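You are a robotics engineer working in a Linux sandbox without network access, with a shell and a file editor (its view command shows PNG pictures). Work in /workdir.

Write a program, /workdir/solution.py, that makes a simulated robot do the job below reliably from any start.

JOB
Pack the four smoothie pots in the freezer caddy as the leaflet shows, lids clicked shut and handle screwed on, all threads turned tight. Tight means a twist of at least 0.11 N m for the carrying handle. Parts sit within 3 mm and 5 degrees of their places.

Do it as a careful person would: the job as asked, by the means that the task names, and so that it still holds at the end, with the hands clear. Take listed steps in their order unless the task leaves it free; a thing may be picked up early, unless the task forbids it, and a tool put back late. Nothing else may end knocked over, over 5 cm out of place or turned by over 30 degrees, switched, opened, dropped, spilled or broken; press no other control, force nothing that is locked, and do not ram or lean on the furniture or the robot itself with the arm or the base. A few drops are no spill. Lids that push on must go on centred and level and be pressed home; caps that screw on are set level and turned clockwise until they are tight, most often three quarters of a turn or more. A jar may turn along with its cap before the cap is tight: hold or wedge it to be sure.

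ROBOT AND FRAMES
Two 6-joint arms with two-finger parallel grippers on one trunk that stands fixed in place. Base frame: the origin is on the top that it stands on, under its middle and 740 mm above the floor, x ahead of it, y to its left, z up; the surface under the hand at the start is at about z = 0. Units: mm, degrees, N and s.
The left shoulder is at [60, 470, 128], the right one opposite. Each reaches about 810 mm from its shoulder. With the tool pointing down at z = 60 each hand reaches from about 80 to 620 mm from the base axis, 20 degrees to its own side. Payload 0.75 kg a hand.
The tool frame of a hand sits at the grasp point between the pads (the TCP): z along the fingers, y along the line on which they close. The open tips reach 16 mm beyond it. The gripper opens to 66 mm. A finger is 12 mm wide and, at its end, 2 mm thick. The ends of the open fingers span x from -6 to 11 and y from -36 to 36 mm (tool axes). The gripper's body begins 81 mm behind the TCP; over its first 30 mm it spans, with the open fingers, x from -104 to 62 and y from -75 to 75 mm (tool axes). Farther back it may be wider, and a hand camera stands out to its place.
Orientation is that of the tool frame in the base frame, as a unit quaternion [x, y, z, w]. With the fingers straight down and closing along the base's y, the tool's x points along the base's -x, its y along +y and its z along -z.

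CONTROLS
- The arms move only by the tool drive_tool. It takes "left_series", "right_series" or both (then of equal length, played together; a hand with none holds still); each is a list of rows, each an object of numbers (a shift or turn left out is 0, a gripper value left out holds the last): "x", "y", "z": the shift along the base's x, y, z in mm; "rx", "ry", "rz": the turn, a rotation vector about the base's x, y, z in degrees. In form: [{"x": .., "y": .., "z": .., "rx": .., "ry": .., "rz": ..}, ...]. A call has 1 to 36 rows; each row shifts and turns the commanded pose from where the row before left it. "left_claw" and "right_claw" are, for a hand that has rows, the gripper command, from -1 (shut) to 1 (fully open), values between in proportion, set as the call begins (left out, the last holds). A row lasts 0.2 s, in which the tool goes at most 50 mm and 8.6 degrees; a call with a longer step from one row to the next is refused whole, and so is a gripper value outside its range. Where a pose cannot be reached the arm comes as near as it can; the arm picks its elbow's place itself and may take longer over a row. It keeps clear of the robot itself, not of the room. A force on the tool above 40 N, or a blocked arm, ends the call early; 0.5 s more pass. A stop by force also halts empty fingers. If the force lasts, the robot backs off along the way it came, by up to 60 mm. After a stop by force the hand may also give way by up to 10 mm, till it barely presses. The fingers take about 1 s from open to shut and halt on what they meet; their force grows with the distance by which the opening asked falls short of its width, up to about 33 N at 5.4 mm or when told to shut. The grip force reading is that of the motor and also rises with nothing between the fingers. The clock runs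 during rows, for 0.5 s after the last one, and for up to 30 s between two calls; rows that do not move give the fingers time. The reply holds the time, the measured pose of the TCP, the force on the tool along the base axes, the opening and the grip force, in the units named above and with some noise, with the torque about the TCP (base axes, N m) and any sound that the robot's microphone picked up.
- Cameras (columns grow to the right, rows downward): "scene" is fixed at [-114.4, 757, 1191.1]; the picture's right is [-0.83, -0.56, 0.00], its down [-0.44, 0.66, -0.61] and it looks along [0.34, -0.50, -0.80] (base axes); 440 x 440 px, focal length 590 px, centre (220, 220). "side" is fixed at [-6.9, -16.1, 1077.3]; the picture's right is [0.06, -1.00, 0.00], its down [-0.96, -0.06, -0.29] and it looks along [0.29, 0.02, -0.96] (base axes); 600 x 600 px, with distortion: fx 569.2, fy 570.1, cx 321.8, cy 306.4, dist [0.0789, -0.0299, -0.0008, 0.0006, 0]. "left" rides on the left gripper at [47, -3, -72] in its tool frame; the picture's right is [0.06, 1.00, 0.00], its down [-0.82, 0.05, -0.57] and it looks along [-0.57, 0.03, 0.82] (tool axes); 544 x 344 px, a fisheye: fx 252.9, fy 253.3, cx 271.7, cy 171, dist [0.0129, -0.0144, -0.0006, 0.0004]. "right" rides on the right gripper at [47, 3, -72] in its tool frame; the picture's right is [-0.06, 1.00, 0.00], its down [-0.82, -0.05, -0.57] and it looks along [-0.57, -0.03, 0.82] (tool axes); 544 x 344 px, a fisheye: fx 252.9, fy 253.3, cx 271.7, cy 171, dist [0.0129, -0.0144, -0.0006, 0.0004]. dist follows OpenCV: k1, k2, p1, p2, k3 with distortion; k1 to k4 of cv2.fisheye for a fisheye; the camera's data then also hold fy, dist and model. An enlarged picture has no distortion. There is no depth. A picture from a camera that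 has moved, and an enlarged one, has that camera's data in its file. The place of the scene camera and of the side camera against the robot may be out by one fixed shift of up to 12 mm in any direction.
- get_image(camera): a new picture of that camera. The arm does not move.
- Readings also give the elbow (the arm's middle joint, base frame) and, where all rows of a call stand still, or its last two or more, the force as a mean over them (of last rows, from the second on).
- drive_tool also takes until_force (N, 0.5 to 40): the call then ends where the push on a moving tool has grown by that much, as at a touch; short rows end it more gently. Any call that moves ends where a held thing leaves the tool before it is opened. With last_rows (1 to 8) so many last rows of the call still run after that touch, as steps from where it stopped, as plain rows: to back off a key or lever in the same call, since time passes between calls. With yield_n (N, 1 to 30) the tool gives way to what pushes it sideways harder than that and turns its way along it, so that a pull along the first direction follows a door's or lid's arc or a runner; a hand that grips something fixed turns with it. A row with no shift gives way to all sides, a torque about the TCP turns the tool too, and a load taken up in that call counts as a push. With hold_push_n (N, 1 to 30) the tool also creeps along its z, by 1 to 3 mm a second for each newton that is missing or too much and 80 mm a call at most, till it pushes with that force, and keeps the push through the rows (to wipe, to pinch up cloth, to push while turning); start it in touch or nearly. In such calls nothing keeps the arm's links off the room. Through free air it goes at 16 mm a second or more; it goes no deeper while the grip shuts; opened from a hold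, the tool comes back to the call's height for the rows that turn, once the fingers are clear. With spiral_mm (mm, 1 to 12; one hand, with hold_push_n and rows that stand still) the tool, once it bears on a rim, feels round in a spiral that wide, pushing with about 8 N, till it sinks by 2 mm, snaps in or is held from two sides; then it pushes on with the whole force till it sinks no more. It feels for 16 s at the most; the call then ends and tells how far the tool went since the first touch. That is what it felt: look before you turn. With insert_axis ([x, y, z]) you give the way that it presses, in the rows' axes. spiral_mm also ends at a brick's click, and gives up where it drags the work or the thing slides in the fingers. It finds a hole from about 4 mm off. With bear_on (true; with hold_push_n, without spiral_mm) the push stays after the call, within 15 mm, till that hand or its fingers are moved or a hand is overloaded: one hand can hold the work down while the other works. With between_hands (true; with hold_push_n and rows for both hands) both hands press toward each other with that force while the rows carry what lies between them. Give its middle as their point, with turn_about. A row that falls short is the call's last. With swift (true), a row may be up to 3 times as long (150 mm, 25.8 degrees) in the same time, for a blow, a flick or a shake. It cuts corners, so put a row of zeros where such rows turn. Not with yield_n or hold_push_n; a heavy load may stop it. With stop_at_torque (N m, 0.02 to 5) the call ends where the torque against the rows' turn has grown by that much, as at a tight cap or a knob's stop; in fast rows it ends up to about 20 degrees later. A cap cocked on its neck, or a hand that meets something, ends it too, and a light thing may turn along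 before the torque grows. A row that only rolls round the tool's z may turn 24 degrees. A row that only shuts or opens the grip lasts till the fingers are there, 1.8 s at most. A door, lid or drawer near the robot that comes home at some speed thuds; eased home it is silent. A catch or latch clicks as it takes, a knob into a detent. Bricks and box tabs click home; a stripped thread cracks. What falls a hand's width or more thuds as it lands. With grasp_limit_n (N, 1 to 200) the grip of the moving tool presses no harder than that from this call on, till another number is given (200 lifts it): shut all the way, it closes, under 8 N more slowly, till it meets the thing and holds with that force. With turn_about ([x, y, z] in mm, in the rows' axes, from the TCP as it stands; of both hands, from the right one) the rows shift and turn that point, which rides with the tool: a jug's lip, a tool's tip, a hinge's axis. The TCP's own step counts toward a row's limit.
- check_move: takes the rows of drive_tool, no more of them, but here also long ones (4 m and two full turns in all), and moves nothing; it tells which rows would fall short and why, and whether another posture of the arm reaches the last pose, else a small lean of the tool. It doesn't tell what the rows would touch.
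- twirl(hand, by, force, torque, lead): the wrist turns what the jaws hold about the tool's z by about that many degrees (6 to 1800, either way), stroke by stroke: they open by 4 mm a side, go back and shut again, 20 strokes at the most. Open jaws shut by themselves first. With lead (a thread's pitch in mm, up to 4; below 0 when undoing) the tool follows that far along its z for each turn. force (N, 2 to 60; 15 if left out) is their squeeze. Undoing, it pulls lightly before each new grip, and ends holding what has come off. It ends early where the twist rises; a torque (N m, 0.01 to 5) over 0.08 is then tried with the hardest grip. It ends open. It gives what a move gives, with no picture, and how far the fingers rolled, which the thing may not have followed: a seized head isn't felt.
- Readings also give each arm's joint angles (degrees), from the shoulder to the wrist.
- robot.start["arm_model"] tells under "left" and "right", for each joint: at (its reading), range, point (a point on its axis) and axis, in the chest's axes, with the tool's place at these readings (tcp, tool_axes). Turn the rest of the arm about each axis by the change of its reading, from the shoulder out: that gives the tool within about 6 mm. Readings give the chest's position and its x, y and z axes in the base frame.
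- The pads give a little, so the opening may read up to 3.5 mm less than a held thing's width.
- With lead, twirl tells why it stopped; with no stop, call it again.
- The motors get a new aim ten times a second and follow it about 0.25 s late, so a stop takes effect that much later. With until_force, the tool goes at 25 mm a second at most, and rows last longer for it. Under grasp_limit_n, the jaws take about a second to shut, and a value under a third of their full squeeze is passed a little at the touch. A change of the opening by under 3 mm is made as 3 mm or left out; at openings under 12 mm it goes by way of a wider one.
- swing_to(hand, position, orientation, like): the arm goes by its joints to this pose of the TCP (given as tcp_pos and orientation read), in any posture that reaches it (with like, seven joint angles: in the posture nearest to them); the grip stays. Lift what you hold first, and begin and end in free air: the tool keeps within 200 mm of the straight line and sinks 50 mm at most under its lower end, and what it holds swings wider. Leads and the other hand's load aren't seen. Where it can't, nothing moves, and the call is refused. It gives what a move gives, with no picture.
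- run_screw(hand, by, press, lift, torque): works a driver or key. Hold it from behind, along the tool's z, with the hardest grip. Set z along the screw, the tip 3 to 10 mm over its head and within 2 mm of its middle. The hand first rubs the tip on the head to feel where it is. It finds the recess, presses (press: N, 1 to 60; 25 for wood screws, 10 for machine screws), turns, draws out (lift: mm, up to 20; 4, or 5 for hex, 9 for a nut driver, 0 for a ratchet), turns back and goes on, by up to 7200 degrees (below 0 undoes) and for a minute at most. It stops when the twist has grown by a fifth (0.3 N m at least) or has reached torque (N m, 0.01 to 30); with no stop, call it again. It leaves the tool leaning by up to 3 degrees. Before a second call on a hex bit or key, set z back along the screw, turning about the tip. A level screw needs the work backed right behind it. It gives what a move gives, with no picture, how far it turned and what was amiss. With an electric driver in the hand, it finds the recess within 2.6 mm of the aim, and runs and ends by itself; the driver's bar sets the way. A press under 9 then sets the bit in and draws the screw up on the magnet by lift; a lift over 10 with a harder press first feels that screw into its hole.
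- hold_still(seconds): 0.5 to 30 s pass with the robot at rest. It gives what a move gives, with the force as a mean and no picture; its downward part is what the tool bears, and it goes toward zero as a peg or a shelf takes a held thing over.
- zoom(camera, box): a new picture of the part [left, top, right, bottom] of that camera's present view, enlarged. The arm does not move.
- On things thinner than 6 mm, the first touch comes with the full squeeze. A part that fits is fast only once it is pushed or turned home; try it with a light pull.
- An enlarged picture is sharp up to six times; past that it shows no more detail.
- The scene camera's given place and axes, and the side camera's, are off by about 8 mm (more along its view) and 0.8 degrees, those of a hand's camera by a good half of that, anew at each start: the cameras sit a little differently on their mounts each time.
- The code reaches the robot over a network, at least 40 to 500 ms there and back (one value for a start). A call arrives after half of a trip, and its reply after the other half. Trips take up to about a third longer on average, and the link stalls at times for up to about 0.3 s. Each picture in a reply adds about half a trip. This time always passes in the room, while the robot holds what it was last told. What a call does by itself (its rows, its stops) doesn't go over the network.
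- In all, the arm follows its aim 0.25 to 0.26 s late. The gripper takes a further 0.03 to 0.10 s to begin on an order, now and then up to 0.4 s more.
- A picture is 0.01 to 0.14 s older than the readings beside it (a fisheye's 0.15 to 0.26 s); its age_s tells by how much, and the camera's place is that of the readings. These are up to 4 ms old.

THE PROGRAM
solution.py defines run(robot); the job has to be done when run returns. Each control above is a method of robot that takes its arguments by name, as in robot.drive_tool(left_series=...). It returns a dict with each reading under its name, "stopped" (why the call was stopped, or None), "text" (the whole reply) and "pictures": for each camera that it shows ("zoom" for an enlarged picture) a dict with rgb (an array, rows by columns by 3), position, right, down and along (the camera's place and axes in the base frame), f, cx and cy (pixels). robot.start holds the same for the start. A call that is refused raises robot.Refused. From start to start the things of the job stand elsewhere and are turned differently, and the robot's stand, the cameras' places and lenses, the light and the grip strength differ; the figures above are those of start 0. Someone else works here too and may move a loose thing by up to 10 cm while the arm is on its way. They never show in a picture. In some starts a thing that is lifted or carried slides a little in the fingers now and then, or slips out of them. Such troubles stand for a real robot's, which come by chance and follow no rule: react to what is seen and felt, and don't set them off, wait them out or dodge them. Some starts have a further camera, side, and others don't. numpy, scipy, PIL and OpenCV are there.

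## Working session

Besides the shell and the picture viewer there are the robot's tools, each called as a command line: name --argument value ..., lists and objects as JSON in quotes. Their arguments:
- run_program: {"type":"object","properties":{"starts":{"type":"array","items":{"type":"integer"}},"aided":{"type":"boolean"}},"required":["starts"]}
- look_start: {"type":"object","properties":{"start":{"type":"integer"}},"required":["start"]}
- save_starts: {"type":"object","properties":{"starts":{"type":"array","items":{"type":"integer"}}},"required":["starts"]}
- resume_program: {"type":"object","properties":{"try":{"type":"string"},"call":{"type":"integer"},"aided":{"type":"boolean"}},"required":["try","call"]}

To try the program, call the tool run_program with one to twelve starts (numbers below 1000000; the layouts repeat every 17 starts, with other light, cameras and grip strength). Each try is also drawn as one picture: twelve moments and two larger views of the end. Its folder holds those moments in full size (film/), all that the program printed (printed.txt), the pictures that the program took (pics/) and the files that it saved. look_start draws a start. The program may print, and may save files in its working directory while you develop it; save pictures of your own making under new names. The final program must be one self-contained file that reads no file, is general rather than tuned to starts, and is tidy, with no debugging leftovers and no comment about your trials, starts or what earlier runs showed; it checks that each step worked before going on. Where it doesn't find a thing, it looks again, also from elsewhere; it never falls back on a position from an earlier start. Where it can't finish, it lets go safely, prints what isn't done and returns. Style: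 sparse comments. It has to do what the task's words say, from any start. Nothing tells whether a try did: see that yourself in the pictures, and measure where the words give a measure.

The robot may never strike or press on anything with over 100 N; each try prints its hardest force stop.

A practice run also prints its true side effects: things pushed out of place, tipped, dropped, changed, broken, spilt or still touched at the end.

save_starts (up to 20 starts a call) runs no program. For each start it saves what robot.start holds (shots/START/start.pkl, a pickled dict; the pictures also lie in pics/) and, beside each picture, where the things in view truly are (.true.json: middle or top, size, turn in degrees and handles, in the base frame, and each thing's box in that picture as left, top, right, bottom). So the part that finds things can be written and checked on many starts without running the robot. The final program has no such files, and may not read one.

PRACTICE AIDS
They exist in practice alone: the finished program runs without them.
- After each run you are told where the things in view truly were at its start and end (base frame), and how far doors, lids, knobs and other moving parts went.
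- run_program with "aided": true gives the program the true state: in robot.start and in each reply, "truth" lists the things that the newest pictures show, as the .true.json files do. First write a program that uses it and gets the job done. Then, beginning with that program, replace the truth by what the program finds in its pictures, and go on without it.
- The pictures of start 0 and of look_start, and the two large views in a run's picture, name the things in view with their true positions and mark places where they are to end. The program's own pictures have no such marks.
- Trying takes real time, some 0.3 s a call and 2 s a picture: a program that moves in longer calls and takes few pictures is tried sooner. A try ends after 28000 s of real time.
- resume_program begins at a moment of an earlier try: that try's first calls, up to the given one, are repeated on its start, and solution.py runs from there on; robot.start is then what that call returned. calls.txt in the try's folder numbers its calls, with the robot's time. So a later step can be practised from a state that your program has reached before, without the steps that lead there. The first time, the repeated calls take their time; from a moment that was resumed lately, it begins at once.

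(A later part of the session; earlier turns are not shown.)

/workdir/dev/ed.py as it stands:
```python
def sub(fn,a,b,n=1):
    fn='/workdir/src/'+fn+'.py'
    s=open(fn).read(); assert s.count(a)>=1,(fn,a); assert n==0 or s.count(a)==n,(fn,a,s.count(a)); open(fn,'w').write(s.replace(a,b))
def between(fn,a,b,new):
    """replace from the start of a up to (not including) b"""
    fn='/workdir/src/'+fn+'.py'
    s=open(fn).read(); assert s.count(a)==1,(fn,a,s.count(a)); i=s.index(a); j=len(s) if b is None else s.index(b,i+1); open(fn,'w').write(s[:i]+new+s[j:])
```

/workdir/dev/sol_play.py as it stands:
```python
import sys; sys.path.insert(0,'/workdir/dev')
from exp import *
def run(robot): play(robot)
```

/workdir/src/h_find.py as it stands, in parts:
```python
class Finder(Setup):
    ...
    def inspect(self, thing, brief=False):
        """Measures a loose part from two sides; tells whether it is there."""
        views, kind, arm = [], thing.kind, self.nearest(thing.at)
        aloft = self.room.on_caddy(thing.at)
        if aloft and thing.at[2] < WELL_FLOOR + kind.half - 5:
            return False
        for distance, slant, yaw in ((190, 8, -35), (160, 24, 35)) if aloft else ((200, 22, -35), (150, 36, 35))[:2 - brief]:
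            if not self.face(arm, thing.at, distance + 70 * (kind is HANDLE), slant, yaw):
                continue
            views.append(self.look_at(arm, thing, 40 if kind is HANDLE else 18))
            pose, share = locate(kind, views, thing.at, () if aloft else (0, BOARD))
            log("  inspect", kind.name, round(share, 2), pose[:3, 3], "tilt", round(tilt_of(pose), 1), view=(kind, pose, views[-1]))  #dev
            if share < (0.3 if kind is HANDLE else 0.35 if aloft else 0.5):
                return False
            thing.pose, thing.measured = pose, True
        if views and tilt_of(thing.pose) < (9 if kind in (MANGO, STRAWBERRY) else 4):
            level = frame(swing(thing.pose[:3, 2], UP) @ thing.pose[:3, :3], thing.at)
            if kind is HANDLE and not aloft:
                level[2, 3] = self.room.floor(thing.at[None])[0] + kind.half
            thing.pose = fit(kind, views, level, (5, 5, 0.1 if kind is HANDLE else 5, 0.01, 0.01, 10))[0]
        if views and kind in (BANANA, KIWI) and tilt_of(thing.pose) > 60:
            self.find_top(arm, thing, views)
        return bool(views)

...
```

View /tmp/m.png

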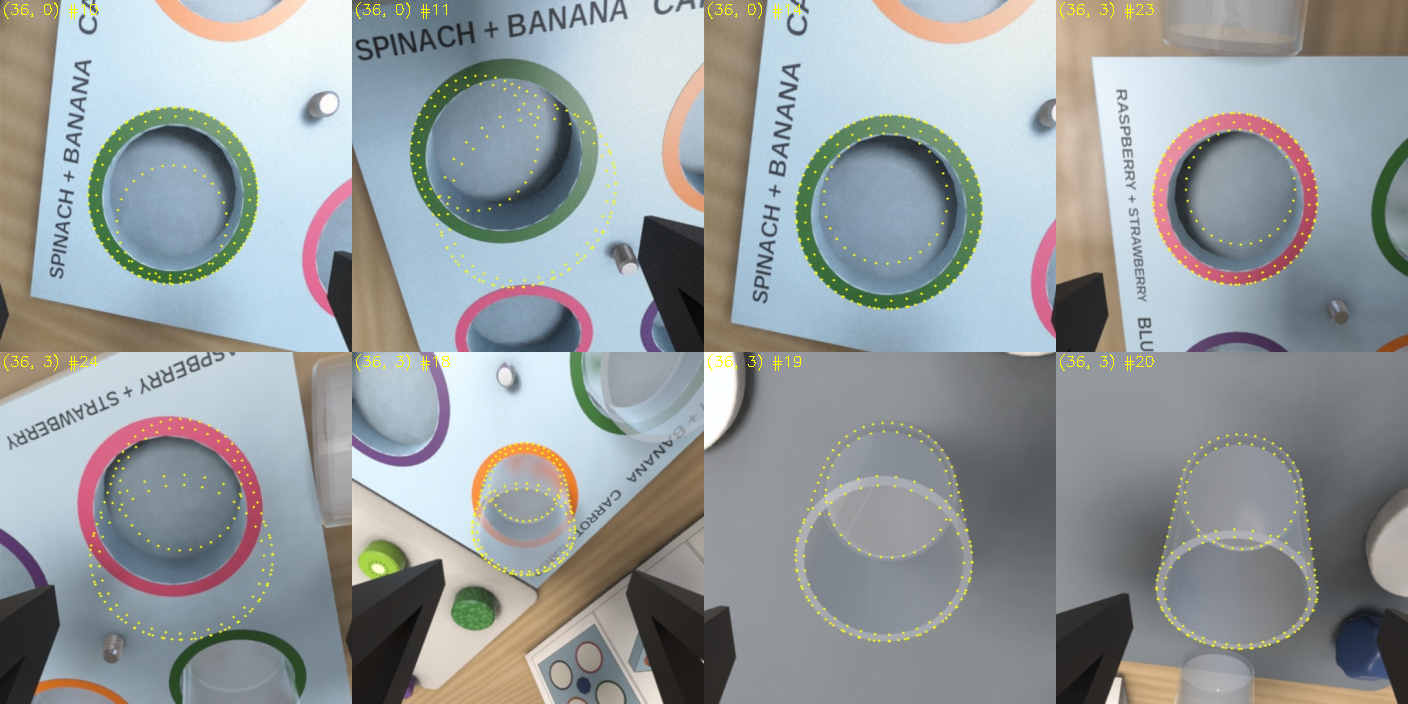

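View /workdir/runs/036_start0/film.png

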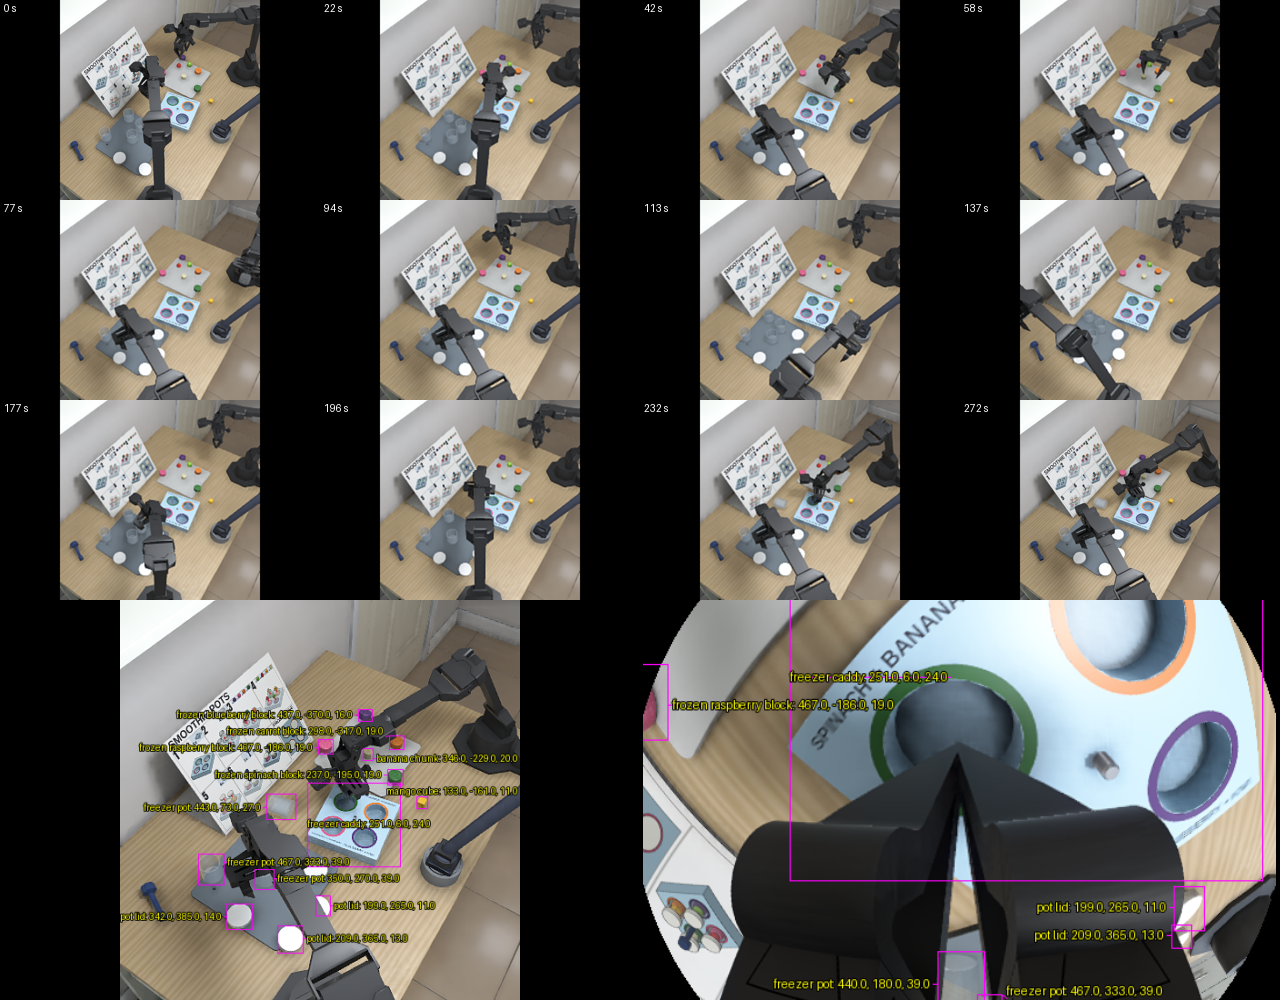

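```bash
cd /workdir && grep -H -E "TROUBLE|SLID|left the tool|slip" runs/0[23]*_start*/out.txt | grep -v "036_" | grep -v "inject" | cut -c6-200 | grep -E "left the tool|SLID|not sit|no longer" | head -50
```

```text
024_start1/out.txt: 421 TROUBLE the blueberry block is no longer where it was
024_start1/out.txt: 524   SLID [-0.05  2.61 -2.12 -0.04 -0.07  0.1 ]
024_start1/out.txt: 642   SLID [ 0.98  1.5  -2.54 -0.   -0.    0.  ]
024_start3/out.txt: 152 TROUBLE the pot is no longer where it was
027_start0/out.txt: 304   SLID [ 0.79  0.64 -1.5  -0.04 -0.08  0.11]
027_start0/out.txt: 906   SLID [ 2.01  0.56 -4.41 -0.08 -0.02  0.11]
027_start0/out.txt: 906   SLID [ 0.95  0.27 -1.56 -0.01 -0.02  0.02]
027_start0/out.txt: 920   SLID [ 0.93  0.17 -1.59 -0.03 -0.02  0.04]
027_start0/out.txt: 935   SLID [ 1.75  0.49 -2.53 -0.05 -0.01  0.06]
027_start0/out.txt: 998   SLID [ 1.87  0.51 -4.48 -0.08 -0.02  0.11]
027_start0/out.txt: 998   SLID [ 0.86  0.22 -1.61 -0.02 -0.02  0.04]
027_start0/out.txt:1087   SLID [ 2.4   0.67 -2.2  -0.07 -0.03  0.1 ]
027_start0/out.txt:1101   SLID [ 0.6  -0.04 -1.76 -0.07 -0.03  0.09]
027_start0/out.txt:1116   SLID [ 1.79  0.4  -2.54 -0.07 -0.03  0.11]
028_start0/out.txt: 548   SLID [ 1.03  0.43 -1.56 -0.03 -0.03  0.06]
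028_start0/out.txt: 563   SLID [ 0.69  0.17 -1.7  -0.05 -0.04  0.09]
028_start0/out.txt: 606   SLID [ 0.58  0.13 -1.76 -0.04 -0.04  0.07]
028_start0/out.txt: 620   SLID [ 1.9   0.85 -2.42 -0.07 -0.04  0.11]
028_start0/out.txt: 664   SLID [ 0.84  0.28 -1.6  -0.05 -0.04  0.08]
028_start0/out.txt: 749   SLID [ 2.94  1.3  -8.89 -0.03 -0.01  0.05]
032_start4/out.txt: 103 TROUBLE the pot does not sit right in the fingers
032_start4/out.txt: 107   SLID [ 0.69  0.8  -4.4   5.1  -3.92  0.02]
032_start4/out.txt: 175   SLID [ 0.43 -0.07 -4.2   0.15  1.32  0.07]
032_start4/out.txt: 330   SLID [ 0.37  0.97 -2.16 -0.    0.    0.  ]
032_start4/out.txt: 330   SLID [ 0.81  1.43 -3.08  0.   -0.    0.  ]
032_start4/out.txt: 412    text drive_tool ['stopped in row 5 (left hand): the held thing left the tool; the commanded pose is now the measured one']
032_start4/out.txt: 412 TROUBLE the left arm was stopped: stopped in row 5 (left hand): the held thing left the tool; the commanded pose is now the measured one
032_start4/out.txt: 438    text drive_tool ['stopped in row 5 (left hand): the held thing left the tool; the commanded pose is now the measured one']
032_start4/out.txt: 438 TROUBLE the left arm was stopped: stopped in row 5 (left hand): the held thing left the tool; the commanded pose is now the measured one
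032_start4/out.txt: 732    text drive_tool ['stopped in row 2 (left hand): the held thing left the tool; the commanded pose is now the measured one']
032_start4/out.txt: 732 TROUBLE the left arm was stopped: stopped in row 2 (left hand): the held thing left the tool; the commanded pose is now the measured one
032_start4/out.txt: 850   SLID [ 0.52  0.66 -3.94  0.   -0.    0.  ]
032_start4/out.txt:1015   SLID [ 0.46 -0.5  -3.98  0.42 -0.29 -0.02]
032_start5/out.txt: 236   SLID [-1.41  1.04  0.42  6.56  9.51 -0.19]
032_start5/out.txt: 469   SLID [ 0.25 -0.11 -4.5  -0.   -0.    0.  ]
032_start5/out.txt: 469   SLID [ 0.23 -0.66 -3.29 -0.   -0.   -0.  ]
033_start14/out.txt: 384   SLID [ 0.42  0.74 -0.92 -0.   -0.    0.  ]
033_start14/out.txt: 496   SLID [ 0.19  0.1  -2.81 -0.   -0.   -0.  ]
033_start14/out.txt: 496   SLID [ 0.55  0.63 -3.59  0.   -0.   -0.  ]
033_start15/out.txt: 577    text drive_tool ['stopped in row 1 (right hand): the held thing left the tool; the commanded pose is now the measured one']
033_start15/out.txt: 577 TROUBLE the right arm was stopped: stopped in row 1 (right hand): the held thing left the tool; the commanded pose is now the measured one
033_start6/out.txt: 225    text drive_tool ['stopped in row 6 (left hand): the held thing left the tool; the commanded pose is now the measured one']
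033_start6/out.txt: 225 TROUBLE the left arm was stopped: stopped in row 6 (left hand): the held thing left the tool; the commanded pose is now the measured one
033_start6/out.txt: 315    text drive_tool ['stopped in row 3 (right hand): the held thing left the tool; the commanded pose is now the measured one']
033_start6/out.txt: 315 TROUBLE the right arm was stopped: stopped in row 3 (right hand): the held thing left the tool; the commanded pose is now the measured one
033_start6/out.txt: 590    text drive_tool ['stopped in row 4 (right hand): the held thing left the tool; the commanded pose is now the measured one']
033_start6/out.txt: 590 TROUBLE the right arm was stopped: stopped in row 4 (right hand): the held thing left the tool; the commanded pose is now the measured one
033_start6/out.txt: 826   SLID [ 0.29 -0.69 -3.74  1.11  0.94 -0.04]
033_start6/out.txt: 826   SLID [ 0.28 -0.69 -3.66  0.76  1.02  0.1 ]
033_start9/out.txt: 600    text drive_tool ['stopped in row 13 (left hand): the held thing left the tool; the commanded pose is now the measured one']
```

```bash
cd /workdir/dev && python - <<'EOF'
from ed import *
sub('h_find','''        for distance, slant, yaw in ((190, 8, -35), (160, 24, 35)) if aloft else ((200, 22, -35), (150, 36, 35))[:2 - brief]:
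''','''        # From straight above, a well's ring looks like a pot's rim.
        steeper = 13 * (aloft and kind is not POT)
        for distance, slant, yaw in ((200, 22 - steeper, -35), (150, 36 - steeper, 35))[:2 - brief]:
''')
sub('h_find','(0.3 if kind is HANDLE else 0.35 if aloft else 0.5)','(0.3 if kind is HANDLE else 0.35 if steeper else 0.5)')
EOF
cd /workdir && cp dev/sol_play.py solution.py
```

```text
(no output)
```

run_program --starts '[6,35,36,37,24,25,27,28,29,30]'

```text
start 6: the program ran to its end; ended at 1747 s after 1002 calls; force stops 0; side effects: none; picture: runs/038_start6/film.png
truly, at the start (base frame, mm): freezer caddy middle [354.0, -44.0, 24.0], turned -84.0 degrees; freezer pot middle [473.0, 164.0, 39.0], turned -91.0 degrees; frozen spinach block middle [224.0, -384.0, 17.0], turned -98.0 degrees; banana chunk middle [499.0, -345.0, 14.0], turned -91.0 degrees; freezer pot middle [264.0, 215.0, 39.0], turned 143.0 degrees; frozen carrot block middle [404.0, -386.0, 19.0], turned 50.0 degrees; mango cube middle [200.0, -221.0, 11.0], turned -136.0 degrees; freezer pot middle [350.0, 220.0, 39.0], turned -90.0 degrees; frozen raspberry block middle [274.0, -264.0, 19.0], turned -44.0 degrees; hulled strawberry middle [297.0, -354.0, 22.0], turned -23.0 degrees; freezer pot middle [374.0, 116.0, 39.0], turned 51.0 degrees; frozen blueberry block middle [477.0, -417.0, 16.0], turned 68.0 degrees; kiwi chunk middle [371.0, -301.0, 17.0], turned 21.0 degrees; pot lid middle [350.0, 310.0, 14.0], turned -90.0 degrees; pot lid middle [253.0, 399.0, 6.0], turned -144.0 degrees; pot lid middle [134.0, 179.0, 6.0], turned 79.0 degrees
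truly, at the end (base frame, mm): freezer caddy middle [353.0, -44.0, 24.0], turned -84.0 degrees; freezer pot middle [402.0, -84.0, 45.0], turned -131.0 degrees; frozen spinach block middle [392.0, 4.0, 29.0], turned -41.0 degrees; banana chunk middle [391.0, 3.0, 52.0], turned 155.0 degrees; freezer pot middle [304.0, -4.0, 45.0], turned 131.0 degrees; frozen carrot block middle [402.0, -84.0, 29.0], turned 83.0 degrees; mango cube middle [401.0, -85.0, 51.0], turned -174.0 degrees; freezer pot middle [314.0, -93.0, 45.0], turned -115.0 degrees; frozen raspberry block middle [305.0, -5.0, 29.0], turned -26.0 degrees; hulled strawberry middle [304.0, -3.0, 54.0], turned 16.0 degrees; freezer pot middle [392.0, 5.0, 45.0], turned 45.0 degrees; frozen blueberry block middle [315.0, -93.0, 29.0], turned 129.0 degrees; kiwi chunk middle [314.0, -92.0, 49.0], turned 48.0 degrees; pot lid middle [304.0, -4.0, 75.0], turned -163.0 degrees; pot lid middle [314.0, -93.0, 75.0], turned 32.0 degrees; pot lid middle [402.0, -84.0, 75.0], turned 43.0 degrees

start 35: the program ran to its end; ended at 1380 s after 786 calls; force stops 0; side effects: pots pot a is still touched; picture: runs/038_start35/film.png
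truly, at the start (base frame, mm): freezer caddy middle [358.0, -32.0, 24.0], turned -88.0 degrees; freezer pot middle [460.0, 249.0, 39.0], turned 92.0 degrees; frozen spinach block middle [342.0, -249.0, 19.0], turned -4.0 degrees; banana chunk middle [237.0, -264.0, 20.0], turned -149.0 degrees; freezer pot middle [417.0, 172.0, 39.0], turned -93.0 degrees; frozen carrot block middle [408.0, -186.0, 19.0], turned -58.0 degrees; mango cube middle [245.0, -214.0, 19.0], turned -138.0 degrees; freezer pot middle [263.0, 214.0, 39.0], turned 47.0 degrees; frozen raspberry block middle [267.0, -329.0, 19.0], turned 127.0 degrees; hulled strawberry middle [350.0, -365.0, 22.0], turned -90.0 degrees; freezer pot middle [350.0, 130.0, 39.0], turned -90.0 degrees; frozen blueberry block middle [428.0, -291.0, 19.0], turned -76.0 degrees; kiwi chunk middle [304.0, -393.0, 17.0], turned -105.0 degrees; pot lid middle [350.0, 310.0, 14.0], turned -90.0 degrees; pot lid middle [208.0, 376.0, 10.0], turned 52.0 degrees; pot lid middle [140.0, 188.0, 6.0], turned -111.0 degrees
truly, at the end (base frame, mm): freezer caddy middle [358.0, -32.0, 24.0], turned -88.0 degrees; freezer pot middle [322.0, -70.0, 56.0], turned 62.0 degrees; frozen spinach block middle [402.0, 13.0, 29.0], turned 13.0 degrees; banana chunk middle [237.0, -264.0, 20.0], turned -149.0 degrees; freezer pot middle [404.0, -75.0, 45.0], turned -173.0 degrees; frozen carrot block middle [404.0, -74.0, 29.0], turned -49.0 degrees; mango cube middle [245.0, -214.0, 19.0], turned -138.0 degrees; freezer pot middle [313.0, 11.0, 45.0], turned 45.0 degrees; frozen raspberry block middle [313.0, 11.0, 29.0], turned 155.0 degrees; hulled strawberry middle [350.0, -365.0, 22.0], turned -90.0 degrees; freezer pot middle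 [402.0, 14.0, 45.0], turned -132.0 degrees; frozen blueberry block middle [320.0, -71.0, 48.0], turned 56.0 degrees; kiwi chunk middle [304.0, -393.0, 17.0], turned -105.0 degrees; pot lid middle [350.0, 310.0, 14.0], turned -90.0 degrees; pot lid middle [208.0, 376.0, 10.0], turned 52.0 degrees; pot lid middle [140.0, 188.0, 6.0], turned -111.0 degrees

start 36: the program ran to its end; ended at 1732 s after 878 calls; force stops 0; side effects: none; picture: runs/038_start36/film.png
truly, at the start (base frame, mm): freezer caddy middle [322.0, 50.0, 24.0], turned 5.0 degrees; freezer pot middle [480.0, 345.0, 39.0], turned -22.0 degrees; frozen spinach block middle [426.0, -192.0, 19.0], turned 58.0 degrees; banana chunk middle [327.0, -281.0, 20.0], turned -23.0 degrees; freezer pot middle [275.0, 330.0, 39.0], turned 111.0 degrees; frozen carrot block middle [479.0, -96.0, 17.0], turned -60.0 degrees; mango cube middle [275.0, -115.0, 19.0], turned -90.0 degrees; freezer pot middle [350.0, 320.0, 39.0], turned -90.0 degrees; frozen raspberry block middle [449.0, -258.0, 19.0], turned 100.0 degrees; hulled strawberry middle [374.0, -284.0, 22.0], turned -9.0 degrees; freezer pot middle [350.0, 230.0, 39.0], turned -90.0 degrees; frozen blueberry block middle [241.0, -269.0, 19.0], turned 83.0 degrees; kiwi chunk middle [349.0, -204.0, 17.0], turned -91.0 degrees; pot lid middle [384.0, 403.0, 14.0], turned -109.0 degrees; pot lid middle [231.0, 487.0, 6.0], turned -66.0 degrees; pot lid middle [74.0, 309.0, 6.0], turned -51.0 degrees
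truly, at the end (base frame, mm): freezer caddy middle [322.0, 50.0, 24.0], turned 5.0 degrees; freezer pot middle [370.0, 11.0, 45.0], turned -22.0 degrees; frozen spinach block middle [275.0, 90.0, 29.0], turned 49.0 degrees; banana chunk middle [274.0, 90.0, 52.0], turned 30.0 degrees; freezer pot middle [283.0, 2.0, 45.0], turned 78.0 degrees; frozen carrot block middle [361.0, 98.0, 29.0], turned 58.0 degrees; mango cube middle [361.0, 99.0, 51.0], turned -85.0 degrees; freezer pot middle [362.0, 98.0, 45.0], turned -95.0 degrees; frozen raspberry block middle [282.0, 2.0, 29.0], turned 135.0 degrees; hulled strawberry middle [283.0, 2.0, 54.0], turned 29.0 degrees; freezer pot middle [274.0, 90.0, 45.0], turned -91.0 degrees; frozen blueberry block middle [369.0, 11.0, 29.0], turned 92.0 degrees; kiwi chunk middle [369.0, 11.0, 49.0], turned -78.0 degrees; pot lid middle [362.0, 98.0, 75.0], turned -150.0 degrees; pot lid middle [370.0, 11.0, 75.0], turned 32.0 degrees; pot lid middle [283.0, 2.0, 75.0], turned -112.0 degrees

start 37: the program ran to its end; ended at 2013 s after 970 calls; force stops 0; side effects: none; picture: runs/038_start37/film.png
truly, at the start (base frame, mm): freezer caddy middle [348.0, 46.0, 24.0], turned -90.0 degrees; freezer pot middle [481.0, 326.0, 39.0], turned -93.0 degrees; frozen spinach block middle [423.0, -117.0, 19.0], turned 66.0 degrees; banana chunk middle [337.0, -297.0, 20.0], turned -170.0 degrees; freezer pot middle [440.0, 230.0, 39.0], turned -90.0 degrees; frozen carrot block middle [263.0, -315.0, 18.0], turned -126.0 degrees; mango cube middle [119.0, -86.0, 11.0], turned 70.0 degrees; freezer pot middle [350.0, 320.0, 39.0], turned -90.0 degrees; frozen raspberry block middle [275.0, -190.0,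 19.0], turned -90.0 degrees; hulled strawberry middle [218.0, -185.0, 17.0], turned 169.0 degrees; freezer pot middle [350.0, 230.0, 39.0], turned -90.0 degrees; frozen blueberry block middle [417.0, -303.0, 19.0], turned 86.0 degrees; kiwi chunk middle [336.0, -118.0, 17.0], turned 172.0 degrees; pot lid middle [350.0, 410.0, 14.0], turned -90.0 degrees; pot lid middle [240.0, 441.0, 14.0], turned 153.0 degrees; pot lid middle [260.0, 320.0, 14.0], turned -90.0 degrees
truly, at the end (base frame, mm): freezer caddy middle [348.0, 46.0, 24.0], turned -90.0 degrees; freezer pot middle [304.0, 3.0, 45.0], turned -157.0 degrees; frozen spinach block middle [391.0, 90.0, 29.0], turned 122.0 degrees; banana chunk middle [391.0, 90.0, 52.0], turned 18.0 degrees; freezer pot middle [391.0, 3.0, 45.0], turned -111.0 degrees; frozen carrot block middle [391.0, 3.0, 29.0], turned -22.0 degrees; mango cube middle [393.0, 3.0, 51.0], turned 89.0 degrees; freezer pot middle [303.0, 90.0, 45.0], turned -100.0 degrees; frozen raspberry block middle [303.0, 90.0, 29.0], turned -35.0 degrees; hulled strawberry middle [301.0, 92.0, 54.0], turned -84.0 degrees; freezer pot middle [390.0, 91.0, 45.0], turned -100.0 degrees; frozen blueberry block middle [303.0, 3.0, 29.0], turned 124.0 degrees; kiwi chunk middle [304.0, 4.0, 49.0], turned -179.0 degrees; pot lid middle [303.0, 90.0, 75.0], turned -117.0 degrees; pot lid middle [304.0, 3.0, 75.0], turned 120.0 degrees; pot lid middle [391.0, 3.0, 75.0], turned -107.0 degrees

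start 24: the program ran to its end; ended at 1180 s after 596 calls; force stops 0; side effects: none; picture: runs/038_start24/film.png
truly, at the start (base frame, mm): freezer caddy middle [374.0, -49.0, 24.0], turned -96.0 degrees; freezer pot middle [482.0, 266.0, 39.0], turned 76.0 degrees; frozen spinach block middle [276.0, -387.0, 19.0], turned -91.0 degrees; banana chunk middle [483.0, -399.0, 16.0], turned 131.0 degrees; freezer pot middle [421.0, 147.0, 39.0], turned 100.0 degrees; frozen carrot block middle [478.0, -228.0, 17.0], turned -82.0 degrees; mango cube middle [237.0, -214.0, 19.0], turned -150.0 degrees; freezer pot middle [350.0, 220.0, 39.0], turned -90.0 degrees; frozen raspberry block middle [482.0, -301.0, 16.0], turned 91.0 degrees; hulled strawberry middle [410.0, -324.0, 22.0], turned 51.0 degrees; freezer pot middle [350.0, 130.0, 39.0], turned -90.0 degrees; frozen blueberry block middle [344.0, -289.0, 19.0], turned -168.0 degrees; kiwi chunk middle [395.0, -201.0, 17.0], turned -15.0 degrees; pot lid middle [372.0, 299.0, 14.0], turned 171.0 degrees; pot lid middle [202.0, 330.0, 12.0], turned 85.0 degrees; pot lid middle [202.0, 239.0, 12.0], turned 121.0 degrees
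truly, at the end (base frame, mm): freezer caddy middle [374.0, -49.0, 24.0], turned -96.0 degrees; freezer pot middle [482.0, 266.0, 39.0], turned 76.0 degrees; frozen spinach block middle [276.0, -387.0, 19.0], turned -91.0 degrees; banana chunk middle [483.0, -399.0, 16.0], turned 131.0 degrees; freezer pot middle [422.0, -9.0, 45.0], turned 48.0 degrees; frozen carrot block middle [478.0, -228.0, 17.0], turned -82.0 degrees; mango cube middle [237.0, -214.0, 19.0], turned -150.0 degrees; freezer pot middle [350.0, 220.0, 39.0], turned -90.0 degrees; frozen raspberry block middle [482.0, -301.0, 16.0], turned 91.0 degrees; hulled strawberry middle [410.0, -324.0, 22.0], turned 51.0 degrees; freezer pot middle [302.0, 104.0, 34.0], turned -37.0 degrees; frozen blueberry block middle [344.0, -289.0, 19.0], turned -168.0 degrees; kiwi chunk middle [395.0, -201.0, 17.0], turned -15.0 degrees; pot lid middle [372.0, 299.0, 14.0], turned 171.0 degrees; pot lid middle [202.0, 330.0, 12.0], turned 85.0 degrees; pot lid middle [202.0, 239.0, 12.0], turned 121.0 degrees

start 25: the program ran to its end; ended at 815 s after 469 calls; force stops 0; side effects: pots pot a is still touched; picture: runs/038_start25/film.png
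truly, at the start (base frame, mm): freezer caddy middle [378.0, 63.0, 24.0], turned -90.0 degrees; freezer pot middle [467.0, 343.0, 39.0], turned -29.0 degrees; frozen spinach block middle [459.0, -239.0, 19.0], turned 23.0 degrees; banana chunk middle [458.0, -127.0, 20.0], turned 69.0 degrees; freezer pot middle [461.0, 242.0, 39.0], turned -36.0 degrees; frozen carrot block middle [242.0, -285.0, 19.0], turned -39.0 degrees; mango cube middle [275.0, -115.0, 19.0], turned -90.0 degrees; freezer pot middle [327.0, 327.0, 39.0], turned 114.0 degrees; frozen raspberry block middle [343.0, -318.0, 17.0], turned 46.0 degrees; hulled strawberry middle [377.0, -242.0, 22.0], turned 99.0 degrees; freezer pot middle [366.0, 235.0, 39.0], turned 24.0 degrees; frozen blueberry block middle [270.0, -180.0, 19.0], turned -164.0 degrees; kiwi chunk middle [403.0, -99.0, 17.0], turned 63.0 degrees; pot lid middle [350.0, 410.0, 14.0], turned -90.0 degrees; pot lid middle [217.0, 489.0, 6.0], turned -98.0 degrees; pot lid middle [229.0, 361.0, 14.0], turned -141.0 degrees
truly, at the end (base frame, mm): freezer caddy middle [378.0, 63.0, 24.0], turned -90.0 degrees; freezer pot middle [339.0, 107.0, 115.0], turned 19.0 degrees; frozen spinach block middle [459.0, -239.0, 19.0], turned 23.0 degrees; banana chunk middle [458.0, -127.0, 20.0], turned 69.0 degrees; freezer pot middle [423.0, 19.0, 45.0], turned -78.0 degrees; frozen carrot block middle [242.0, -285.0, 19.0], turned -39.0 degrees; mango cube middle [275.0, -115.0, 19.0], turned -90.0 degrees; freezer pot middle [329.0, 103.0, 59.0], turned 128.0 degrees; frozen raspberry block middle [343.0, -318.0, 17.0], turned 46.0 degrees; hulled strawberry middle [377.0, -242.0, 22.0], turned 99.0 degrees; freezer pot middle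 [422.0, 106.0, 45.0], turned 16.0 degrees; frozen blueberry block middle [270.0, -180.0, 19.0], turned -164.0 degrees; kiwi chunk middle [403.0, -99.0, 17.0], turned 63.0 degrees; pot lid middle [350.0, 410.0, 14.0], turned -90.0 degrees; pot lid middle [217.0, 489.0, 6.0], turned -98.0 degrees; pot lid middle [229.0, 361.0, 14.0], turned -141.0 degrees

start 27: the program ran to its end; ended at 1668 s after 987 calls; force stops 0; side effects: none; picture: runs/038_start27/film.png
truly, at the start (base frame, mm): freezer caddy middle [359.0, 60.0, 24.0], turned -96.0 degrees; freezer pot middle [440.0, 320.0, 39.0], turned -90.0 degrees; frozen spinach block middle [251.0, -127.0, 19.0], turned 31.0 degrees; banana chunk middle [237.0, -291.0, 20.0], turned -106.0 degrees; freezer pot middle [440.0, 230.0, 39.0], turned -90.0 degrees; frozen carrot block middle [358.0, -219.0, 19.0], turned -116.0 degrees; mango cube middle [144.0, -123.0, 11.0], turned -21.0 degrees; freezer pot middle [350.0, 320.0, 39.0], turned -90.0 degrees; frozen raspberry block middle [217.0, -229.0, 16.0], turned 69.0 degrees; hulled strawberry middle [338.0, -308.0, 22.0], turned 53.0 degrees; freezer pot middle [350.0, 230.0, 39.0], turned -90.0 degrees; frozen blueberry block middle [421.0, -226.0, 19.0], turned 3.0 degrees; kiwi chunk middle [318.0, -119.0, 17.0], turned 52.0 degrees; pot lid middle [350.0, 410.0, 14.0], turned -90.0 degrees; pot lid middle [227.0, 498.0, 6.0], turned 137.0 degrees; pot lid middle [202.0, 316.0, 12.0], turned -163.0 degrees
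truly, at the end (base frame, mm): freezer caddy middle [359.0, 60.0, 24.0], turned -96.0 degrees; freezer pot middle [310.0, 21.0, 45.0], turned 150.0 degrees; frozen spinach block middle [406.0, 100.0, 29.0], turned 54.0 degrees; banana chunk middle [405.0, 100.0, 52.0], turned 125.0 degrees; freezer pot middle [406.0, 100.0, 45.0], turned -5.0 degrees; mango cube middle [398.0, 14.0, 51.0], turned -4.0 degrees; freezer pot middle [319.0, 108.0, 45.0], turned -96.0 degrees; frozen raspberry block middle [319.0, 108.0, 29.0], turned 81.0 degrees; hulled strawberry middle [318.0, 109.0, 54.0], turned 34.0 degrees; freezer pot middle [398.0, 13.0, 45.0], turned -85.0 degrees; frozen blueberry block middle [311.0, 21.0, 29.0], turned 31.0 degrees; kiwi chunk middle [312.0, 22.0, 49.0], turned 61.0 degrees; pot lid middle [319.0, 108.0, 75.0], turned -132.0 degrees; pot lid middle [310.0, 21.0, 75.0], turned 86.0 degrees; pot lid middle [398.0, 13.0, 75.0], turned -50.0 degrees; pot lid middle [406.0, 100.0, 75.0], turned -83.0 degrees

start 28: the program ran to its end; ended at 1891 s after 1085 calls; force stops 1, the hardest at 40 N; side effects: none; picture: runs/038_start28/film.png
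truly, at the start (base frame, mm): freezer caddy middle [372.0, -41.0, 24.0], turned -95.0 degrees; freezer pot middle [424.0, 225.0, 39.0], turned 117.0 degrees; frozen spinach block middle [290.0, -241.0, 19.0], turned 136.0 degrees; banana chunk middle [431.0, -272.0, 20.0], turned 7.0 degrees; freezer pot middle [413.0, 136.0, 39.0], turned -89.0 degrees; frozen carrot block middle [469.0, -200.0, 19.0], turned 96.0 degrees; mango cube middle [191.0, -218.0, 11.0], turned -92.0 degrees; freezer pot middle [350.0, 220.0, 39.0], turned -90.0 degrees; frozen raspberry block middle [241.0, -326.0, 19.0], turned 110.0 degrees; hulled strawberry middle [324.0, -370.0, 22.0], turned 169.0 degrees; freezer pot middle [323.0, 121.0, 39.0], turned 9.0 degrees; frozen blueberry block middle [481.0, -344.0, 16.0], turned 8.0 degrees; kiwi chunk middle [351.0, -238.0, 17.0], turned -9.0 degrees; pot lid middle [350.0, 310.0, 14.0], turned -90.0 degrees; pot lid middle [249.0, 344.0, 14.0], turned -10.0 degrees; pot lid middle [128.0, 268.0, 6.0], turned 75.0 degrees
truly, at the end (base frame, mm): freezer caddy middle [372.0, -41.0, 24.0], turned -95.0 degrees; freezer pot middle [324.0, -82.0, 45.0], turned 90.0 degrees; frozen spinach block middle [418.0, -1.0, 29.0], turned 143.0 degrees; banana chunk middle [418.0, -3.0, 52.0], turned 29.0 degrees; freezer pot middle [419.0, -2.0, 45.0], turned 102.0 degrees; frozen carrot block middle [412.0, -90.0, 29.0], turned 50.0 degrees; mango cube middle [412.0, -90.0, 51.0], turned -96.0 degrees; freezer pot middle [332.0, 7.0, 45.0], turned -168.0 degrees; frozen raspberry block middle [332.0, 7.0, 29.0], turned 133.0 degrees; hulled strawberry middle [332.0, 7.0, 54.0], turned -158.0 degrees; freezer pot middle [412.0, -90.0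, 45.0], turned -10.0 degrees; frozen blueberry block middle [324.0, -82.0, 29.0], turned 78.0 degrees; kiwi chunk middle [324.0, -81.0, 49.0], turned 10.0 degrees; pot lid middle [412.0, -90.0, 75.0], turned 1.0 degrees; pot lid middle [324.0, -82.0, 75.0], turned 0.0 degrees; pot lid middle [332.0, 7.0, 75.0], turned 89.0 degrees

start 29: the program ran to its end; ended at 2115 s after 1128 calls; force stops 0; side effects: none; picture: runs/038_start29/film.png
truly, at the start (base frame, mm): freezer caddy middle [368.0, 58.0, 24.0], turned -89.0 degrees; freezer pot middle [473.0, 313.0, 39.0], turned -77.0 degrees; frozen spinach block middle [350.0, -190.0, 19.0], turned -90.0 degrees; banana chunk middle [257.0, -216.0, 20.0], turned 32.0 degrees; freezer pot middle [449.0, 204.0, 39.0], turned -120.0 degrees; frozen carrot block middle [433.0, -186.0, 19.0], turned 169.0 degrees; mango cube middle [178.0, -117.0, 11.0], turned 175.0 degrees; freezer pot middle [350.0, 320.0, 39.0], turned -90.0 degrees; frozen raspberry block middle [380.0, -317.0, 17.0], turned 160.0 degrees; hulled strawberry middle [306.0, -305.0, 22.0], turned -1.0 degrees; freezer pot middle [350.0, 230.0, 39.0], turned -90.0 degrees; frozen blueberry block middle [479.0, -265.0, 16.0], turned 88.0 degrees; kiwi chunk middle [350.0, -115.0, 17.0], turned -90.0 degrees; pot lid middle [332.0, 404.0, 14.0], turned 35.0 degrees; pot lid middle [113.0, 259.0, 6.0], turned -90.0 degrees; pot lid middle [197.0, 351.0, 11.0], turned -89.0 degrees
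truly, at the end (base frame, mm): freezer caddy middle [368.0, 58.0, 24.0], turned -89.0 degrees; freezer pot middle [324.0, 14.0, 45.0], turned -157.0 degrees; frozen spinach block middle [411.0, 104.0, 29.0], turned 145.0 degrees; banana chunk middle [410.0, 103.0, 52.0], turned -121.0 degrees; freezer pot middle [411.0, 103.0, 45.0], turned -92.0 degrees; frozen carrot block middle [413.0, 16.0, 29.0], turned -173.0 degrees; mango cube middle [414.0, 15.0, 51.0], turned -176.0 degrees; freezer pot middle [323.0, 102.0, 45.0], turned -97.0 degrees; frozen raspberry block middle [322.0, 101.0, 29.0], turned 92.0 degrees; hulled strawberry middle [323.0, 101.0, 54.0], turned -126.0 degrees; freezer pot middle [412.0, 15.0, 45.0], turned -82.0 degrees; frozen blueberry block middle [325.0, 13.0, 29.0], turned 16.0 degrees; kiwi chunk middle [325.0, 12.0, 49.0], turned -79.0 degrees; pot lid middle [324.0, 14.0, 75.0], turned 7.0 degrees; pot lid middle [412.0, 15.0, 75.0], turned -65.0 degrees; pot lid middle [323.0, 102.0, 75.0], turned -102.0 degrees

start 30: the program ran to its end; ended at 2229 s after 1317 calls; force stops 0; side effects: none; picture: runs/038_start30/film.png
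truly, at the start (base frame, mm): freezer caddy middle [351.0, -44.0, 24.0], turned -85.0 degrees; freezer pot middle [482.0, 224.0, 39.0], turned -41.0 degrees; frozen spinach block middle [272.0, -415.0, 18.0], turned -125.0 degrees; banana chunk middle [201.0, -348.0, 14.0], turned -95.0 degrees; freezer pot middle [440.0, 130.0, 39.0], turned -90.0 degrees; frozen carrot block middle [438.0, -190.0, 19.0], turned -173.0 degrees; mango cube middle [200.0, -215.0, 11.0], turned -40.0 degrees; freezer pot middle [383.0, 203.0, 39.0], turned 7.0 degrees; frozen raspberry block middle [256.0, -267.0, 19.0], turned 7.0 degrees; hulled strawberry middle [293.0, -349.0, 22.0], turned 122.0 degrees; freezer pot middle [457.0, 348.0, 39.0], turned 68.0 degrees; frozen blueberry block middle [357.0, -275.0, 19.0], turned 85.0 degrees; kiwi chunk middle [453.0, -293.0, 17.0], turned -163.0 degrees; pot lid middle [360.0, 122.0, 14.0], turned 114.0 degrees; pot lid middle [204.0, 390.0, 6.0], turned -86.0 degrees; pot lid middle [87.0, 186.0, 6.0], turned 179.0 degrees
truly, at the end (base frame, mm): freezer caddy middle [351.0, -44.0, 24.0], turned -85.0 degrees; freezer pot middle [303.0, -4.0, 45.0], turned -53.0 degrees; frozen spinach block middle [391.0, 2.0, 29.0], turned -45.0 degrees; banana chunk middle [390.0, 5.0, 52.0], turned -163.0 degrees; freezer pot middle [391.0, 4.0, 45.0], turned -103.0 degrees; frozen carrot block middle [398.0, -84.0, 29.0], turned 159.0 degrees; mango cube middle [398.0, -86.0, 51.0], turned 5.0 degrees; freezer pot middle [398.0, -84.0, 45.0], turned 9.0 degrees; frozen raspberry block middle [303.0, -4.0, 29.0], turned 25.0 degrees; hulled strawberry middle [303.0, -3.0, 54.0], turned 158.0 degrees; freezer pot middle [310.0, -92.0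, 45.0], turned 19.0 degrees; frozen blueberry block middle [311.0, -92.0, 29.0], turned 109.0 degrees; kiwi chunk middle [310.0, -91.0, 49.0], turned 172.0 degrees; pot lid middle [391.0, 4.0, 75.0], turned 107.0 degrees; pot lid middle [310.0, -92.0, 75.0], turned 98.0 degrees; pot lid middle [303.0, -4.0, 75.0], turned -141.0 degrees
```

```bash
cd /workdir && for d in runs/038_*; do echo "## $d"; grep -E "TROUBLE|FAILED|^ *[0-9]+ end|search|Error|tighten" $d/out.txt | cut -c1-190 | awk '{k=$2$3$4$5; if(k!=p || $2!="tighten") print; p=k}' | grep -v " tighten " | head -24; grep tighten $d/out.txt | tail -1; done
```

```text
## runs/038_start24
 145 TROUBLE the right arm was stopped: stopped in row 3 (right hand): the held thing left the tool; the commanded pose is now the measured one
 159 search pot on_top [(array([313., 113.]), 0.46), (array([211., 181.]), 0.44), (array([321., 177.]), 0.44)]
 165 search pot on_deck [(array([415., -95.,  45.]), 1), (array([337.,   2.,  45.]), 1), (array([328., -86.,  45.]), 1)]
 223 search pot on_top [(array([-64., -96.]), 0.58), (array([-66., -50.]), 0.44), (array([514., 566.]), 0.44)]
 235 TROUBLE the pot was not found
 249 search pot on_top [(array([313., 113.]), 0.44), (array([323., 173.]), 0.42), (array([211., 183.]), 0.4)]
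 255 search pot on_deck [(array([415., -95.,  45.]), 1), (array([337.,   2.,  45.]), 1), (array([327., -86.,  45.]), 1)]
 311 search pot on_top [(array([ -62., -100.]), 0.62), (array([ 446., -196.]), 0.45), (array([516., 568.]), 0.44)]
 323 TROUBLE the pot was not found
 337 search pot on_top [(array([313., 113.]), 0.46), (array([323., 175.]), 0.44), (array([211., 183.]), 0.4)]
 343 search pot on_deck [(array([415., -95.,  45.]), 1), (array([337.,   2.,  45.]), 1), (array([328., -86.,  45.]), 1)]
 403 search pot on_top [(array([-64., -94.]), 0.63), (array([ 446., -196.]), 0.42), (array([180., 548.]), 0.42)]
 415 TROUBLE the pot was not found
 429 search pot on_top [(array([313., 113.]), 0.45), (array([319., 177.]), 0.44), (array([435., 279.]), 0.4)]
 435 search pot on_deck [(array([415., -95.,  45.]), 1), (array([337.,   2.,  45.]), 1), (array([328., -86.,  45.]), 1)]
 493 search pot on_top [(array([-64., -94.]), 0.59), (array([ 446., -196.]), 0.43), (array([178., 550.]), 0.43)]
 505 TROUBLE the pot was not found
 519 search pot on_top [(array([313., 115.]), 0.45), (array([323., 173.]), 0.43), (array([211., 183.]), 0.43)]
 525 search pot on_deck [(array([415., -95.,  45.]), 1), (array([337.,   2.,  45.]), 1), (array([328., -86.,  45.]), 1)]
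 583 search pot on_top [(array([-64., -96.]), 0.56), (array([ 446., -196.]), 0.45), (array([-66., -50.]), 0.42)]
 596 TROUBLE the pot was not found
 596 FAILED Traceback (most recent call last):
    self.search(thing)
  File "/tmp/core_9181.py", line 1385, in search
## runs/038_start25
 189 TROUBLE the pot is not in its place
 199 search pot on_deck [(array([336., 103.,  45.]), 1), (array([335.,  15.,  45.]), 1)]
 211 search pot on_top [(array([382., -55.]), 0.59), (array([382., 205.]), 0.42), (array([250.,  95.]), 0.36)]
 265 search pot on_top [(array([-60., -86.]), 0.56), (array([-18., 354.]), 0.46), (array([  4., -86.]), 0.44)]
 280 TROUBLE the pot was not found
 291 search pot on_deck [(array([336., 103.,  45.]), 1), (array([335.,  15.,  45.]), 1)]
 303 search pot on_top [(array([380., -55.]), 0.59), (array([382., 205.]), 0.41), (array([294., 203.]), 0.38)]
 355 search pot on_top [(array([-62., -86.]), 0.6), (array([-22., 356.]), 0.44), (array([ 156., -216.]), 0.43)]
 367 TROUBLE the left arm came too near the robot's body
 395 TROUBLE the pot does not sit right in the fingers
 428 TROUBLE the pot does not sit right in the fingers
 448 search pot on_top [(array([462., 353.]), 1.28), (array([460., 181.]), 0.44), (array([322., 175.]), 0.4)]
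 469 TROUBLE the pot does not sit right in the fingers
 469 FAILED Traceback (most recent call last):
 469 end []
## runs/038_start27
 987 end []
 976   tighten 96.1999887995406 0.38 34.4
## runs/038_start28
  92 TROUBLE the pot is no longer where it was
 106 search pot on_top [(array([399., 162.]), 1.34), (array([453., 266.]), 0.46), (array([319., 178.]), 0.39)]
 645 TROUBLE the right arm was stopped: stopped in row 4 (right hand): the held thing left the tool; the commanded pose is now the measured one
 898 TROUBLE the left arm was stopped: stopped in row 6 (left hand): the force on the tool passed its limit at 40 N (the readings are from after the stop); the commanded pose is now the meas
1085 end []
1074   tighten -108.60000174112736 0.35 34.4
## runs/038_start29
1128 end []
1117   tighten 115.60000262556069 0.46 34.2
## runs/038_start30
 277 TROUBLE the left arm was stopped: stopped in row 1 (left hand): the held thing left the tool; the commanded pose is now the measured one
 291 search spinach block on_top [(array([142., -71.]), 0.71), (array([228.,  89.]), 0.0), (array([278.,  85.]), 0.0)]
 588 TROUBLE the right arm was stopped: stopped in row 6 (right hand): the held thing left the tool; the commanded pose is now the measured one
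 864 search handle on_top [(array([115.,  38.]), 0.06), (array([117., 106.]), 0.04), (array([81., 70.]), 0.0)]
 877 search handle on_deck []
 920 search handle on_top [(array([142.,  44.]), 0.15), (array([136., 192.]), 0.02), (array([124.,  10.]), 0.02)]
 926 TROUBLE the handle was not found
 942 search handle on_top [(array([113.,  38.]), 0.06), (array([117., 106.]), 0.04), (array([81., 66.]), 0.0)]
 955 search handle on_deck []
 998 search handle on_top [(array([142.,  44.]), 0.16), (array([138., 190.]), 0.03), (array([134., -22.]), 0.02)]
1005 TROUBLE the handle was not found
1020 search handle on_top [(array([115.,  40.]), 0.08), (array([115., 106.]), 0.03), (array([81., 68.]), 0.0)]
1033 search handle on_deck []
1076 search handle on_top [(array([142.,  44.]), 0.16), (array([138., 192.]), 0.02), (array([134., -24.]), 0.02)]
1083 TROUBLE the handle was not found
1098 search handle on_top [(array([113.,  38.]), 0.07), (array([117., 106.]), 0.04), (array([83., 70.]), 0.0)]
1111 search handle on_deck []
1154 search handle on_top [(array([142.,  44.]), 0.15), (array([136., 190.]), 0.02), (array([136., -22.]), 0.02)]
1161 TROUBLE the handle was not found
1176 search handle on_top [(array([113.,  38.]), 0.07), (array([117., 106.]), 0.04), (array([81., 70.]), 0.0)]
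1189 search handle on_deck []
1232 search handle on_top [(array([140.,  44.]), 0.15), (array([134., -22.]), 0.03), (array([138., 192.]), 0.02)]
1240 TROUBLE the handle was not found
1254 search handle on_top [(array([115.,  40.]), 0.08), (array([117., 106.]), 0.04), (array([81., 68.]), 0.0)]
## runs/038_start35
 187 search pot on_top [(array([343., 212.]), 1.05), (array([229., 312.]), 0.49), (array([421., 202.]), 0.45)]
 275 TROUBLE the pot is not in its place
 288 search pot on_deck [(array([307., -75.,  45.]), 1)]
 298 search pot on_top [(array([219., -68.]), 0.45), (array([ 347., -154.]), 0.44), (array([ 389., -244.]), 0.38)]
 349 search pot on_top [(array([280., 310.]), 0.65), (array([112., 110.]), 0.64), (array([450., 314.]), 0.52)]
 355 TROUBLE the pot was not found
 541 TROUBLE the blueberry block is not in its place
 555 TROUBLE the blueberry block is no longer where it was
 573 search blueberry block on_deck [(array([300., -64.,  62.]), np.float32(0.78)), (array([330., -63.,  26.]), np.float32(0.43)), (array([ 295., -100.,   26.]), np.float32(0.4))]
 587 search blueberry block on_top [(array([ 315., -194.]), 0.0), (array([ 315., -254.]), 0.0), (array([ 427., -190.]), 0.0)]
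 638 search blueberry block on_top [(array([-38.,  76.]), 0.0), (array([12., 58.]), 0.0), (array([ 244., -388.]), 0.0)]
 645 TROUBLE the blueberry block was not found
 659 search blueberry block on_deck [(array([300., -64.,  62.]), np.float32(0.78)), (array([330., -63.,  26.]), np.float32(0.43)), (array([ 295., -100.,   26.]), np.float32(0.41))]
 675 search blueberry block on_top [(array([ 399., -254.]), 0.0), (array([ 437., -190.]), 0.0), (array([ 437., -254.]), 0.0)]
 726 search blueberry block on_top [(array([-30.,  78.]), 0.0), (array([12., 58.]), 0.0), (array([ 242., -388.]), 0.0)]
 733 TROUBLE the blueberry block was not found
 747 search blueberry block on_deck [(array([300., -64.,  62.]), np.float32(0.78)), (array([330., -63.,  26.]), np.float32(0.43)), (array([ 295., -101.,   26.]), np.float32(0.4))]
 761 TROUBLE the fingers do not get round the blueberry block
 786 TROUBLE the fingers do not get round the blueberry block
 786 FAILED Traceback (most recent call last):
 786 end []
## runs/038_start36
 453 TROUBLE the banana is not in its place
 468 TROUBLE the banana is no longer where it was
 878 end []
 867   tighten 115.60000522355001 0.37 34.3
## runs/038_start37
 583 TROUBLE the strawberry is no longer where it was
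 602 search strawberry on_top [(array([ 48., -80.]), 0.65), (array([-72., -20.]), 0.0), (array([-78.,  32.]), 0.0)]
 970 end []
 959   tighten 104.89999659334453 0.4 34.2
## runs/038_start6
 556 TROUBLE the right arm was stopped: stopped in row 2 (right hand): the held thing left the tool; the commanded pose is now the measured one
1002 end []
 991   tighten -118.50000103979787 0.44 34.2
```

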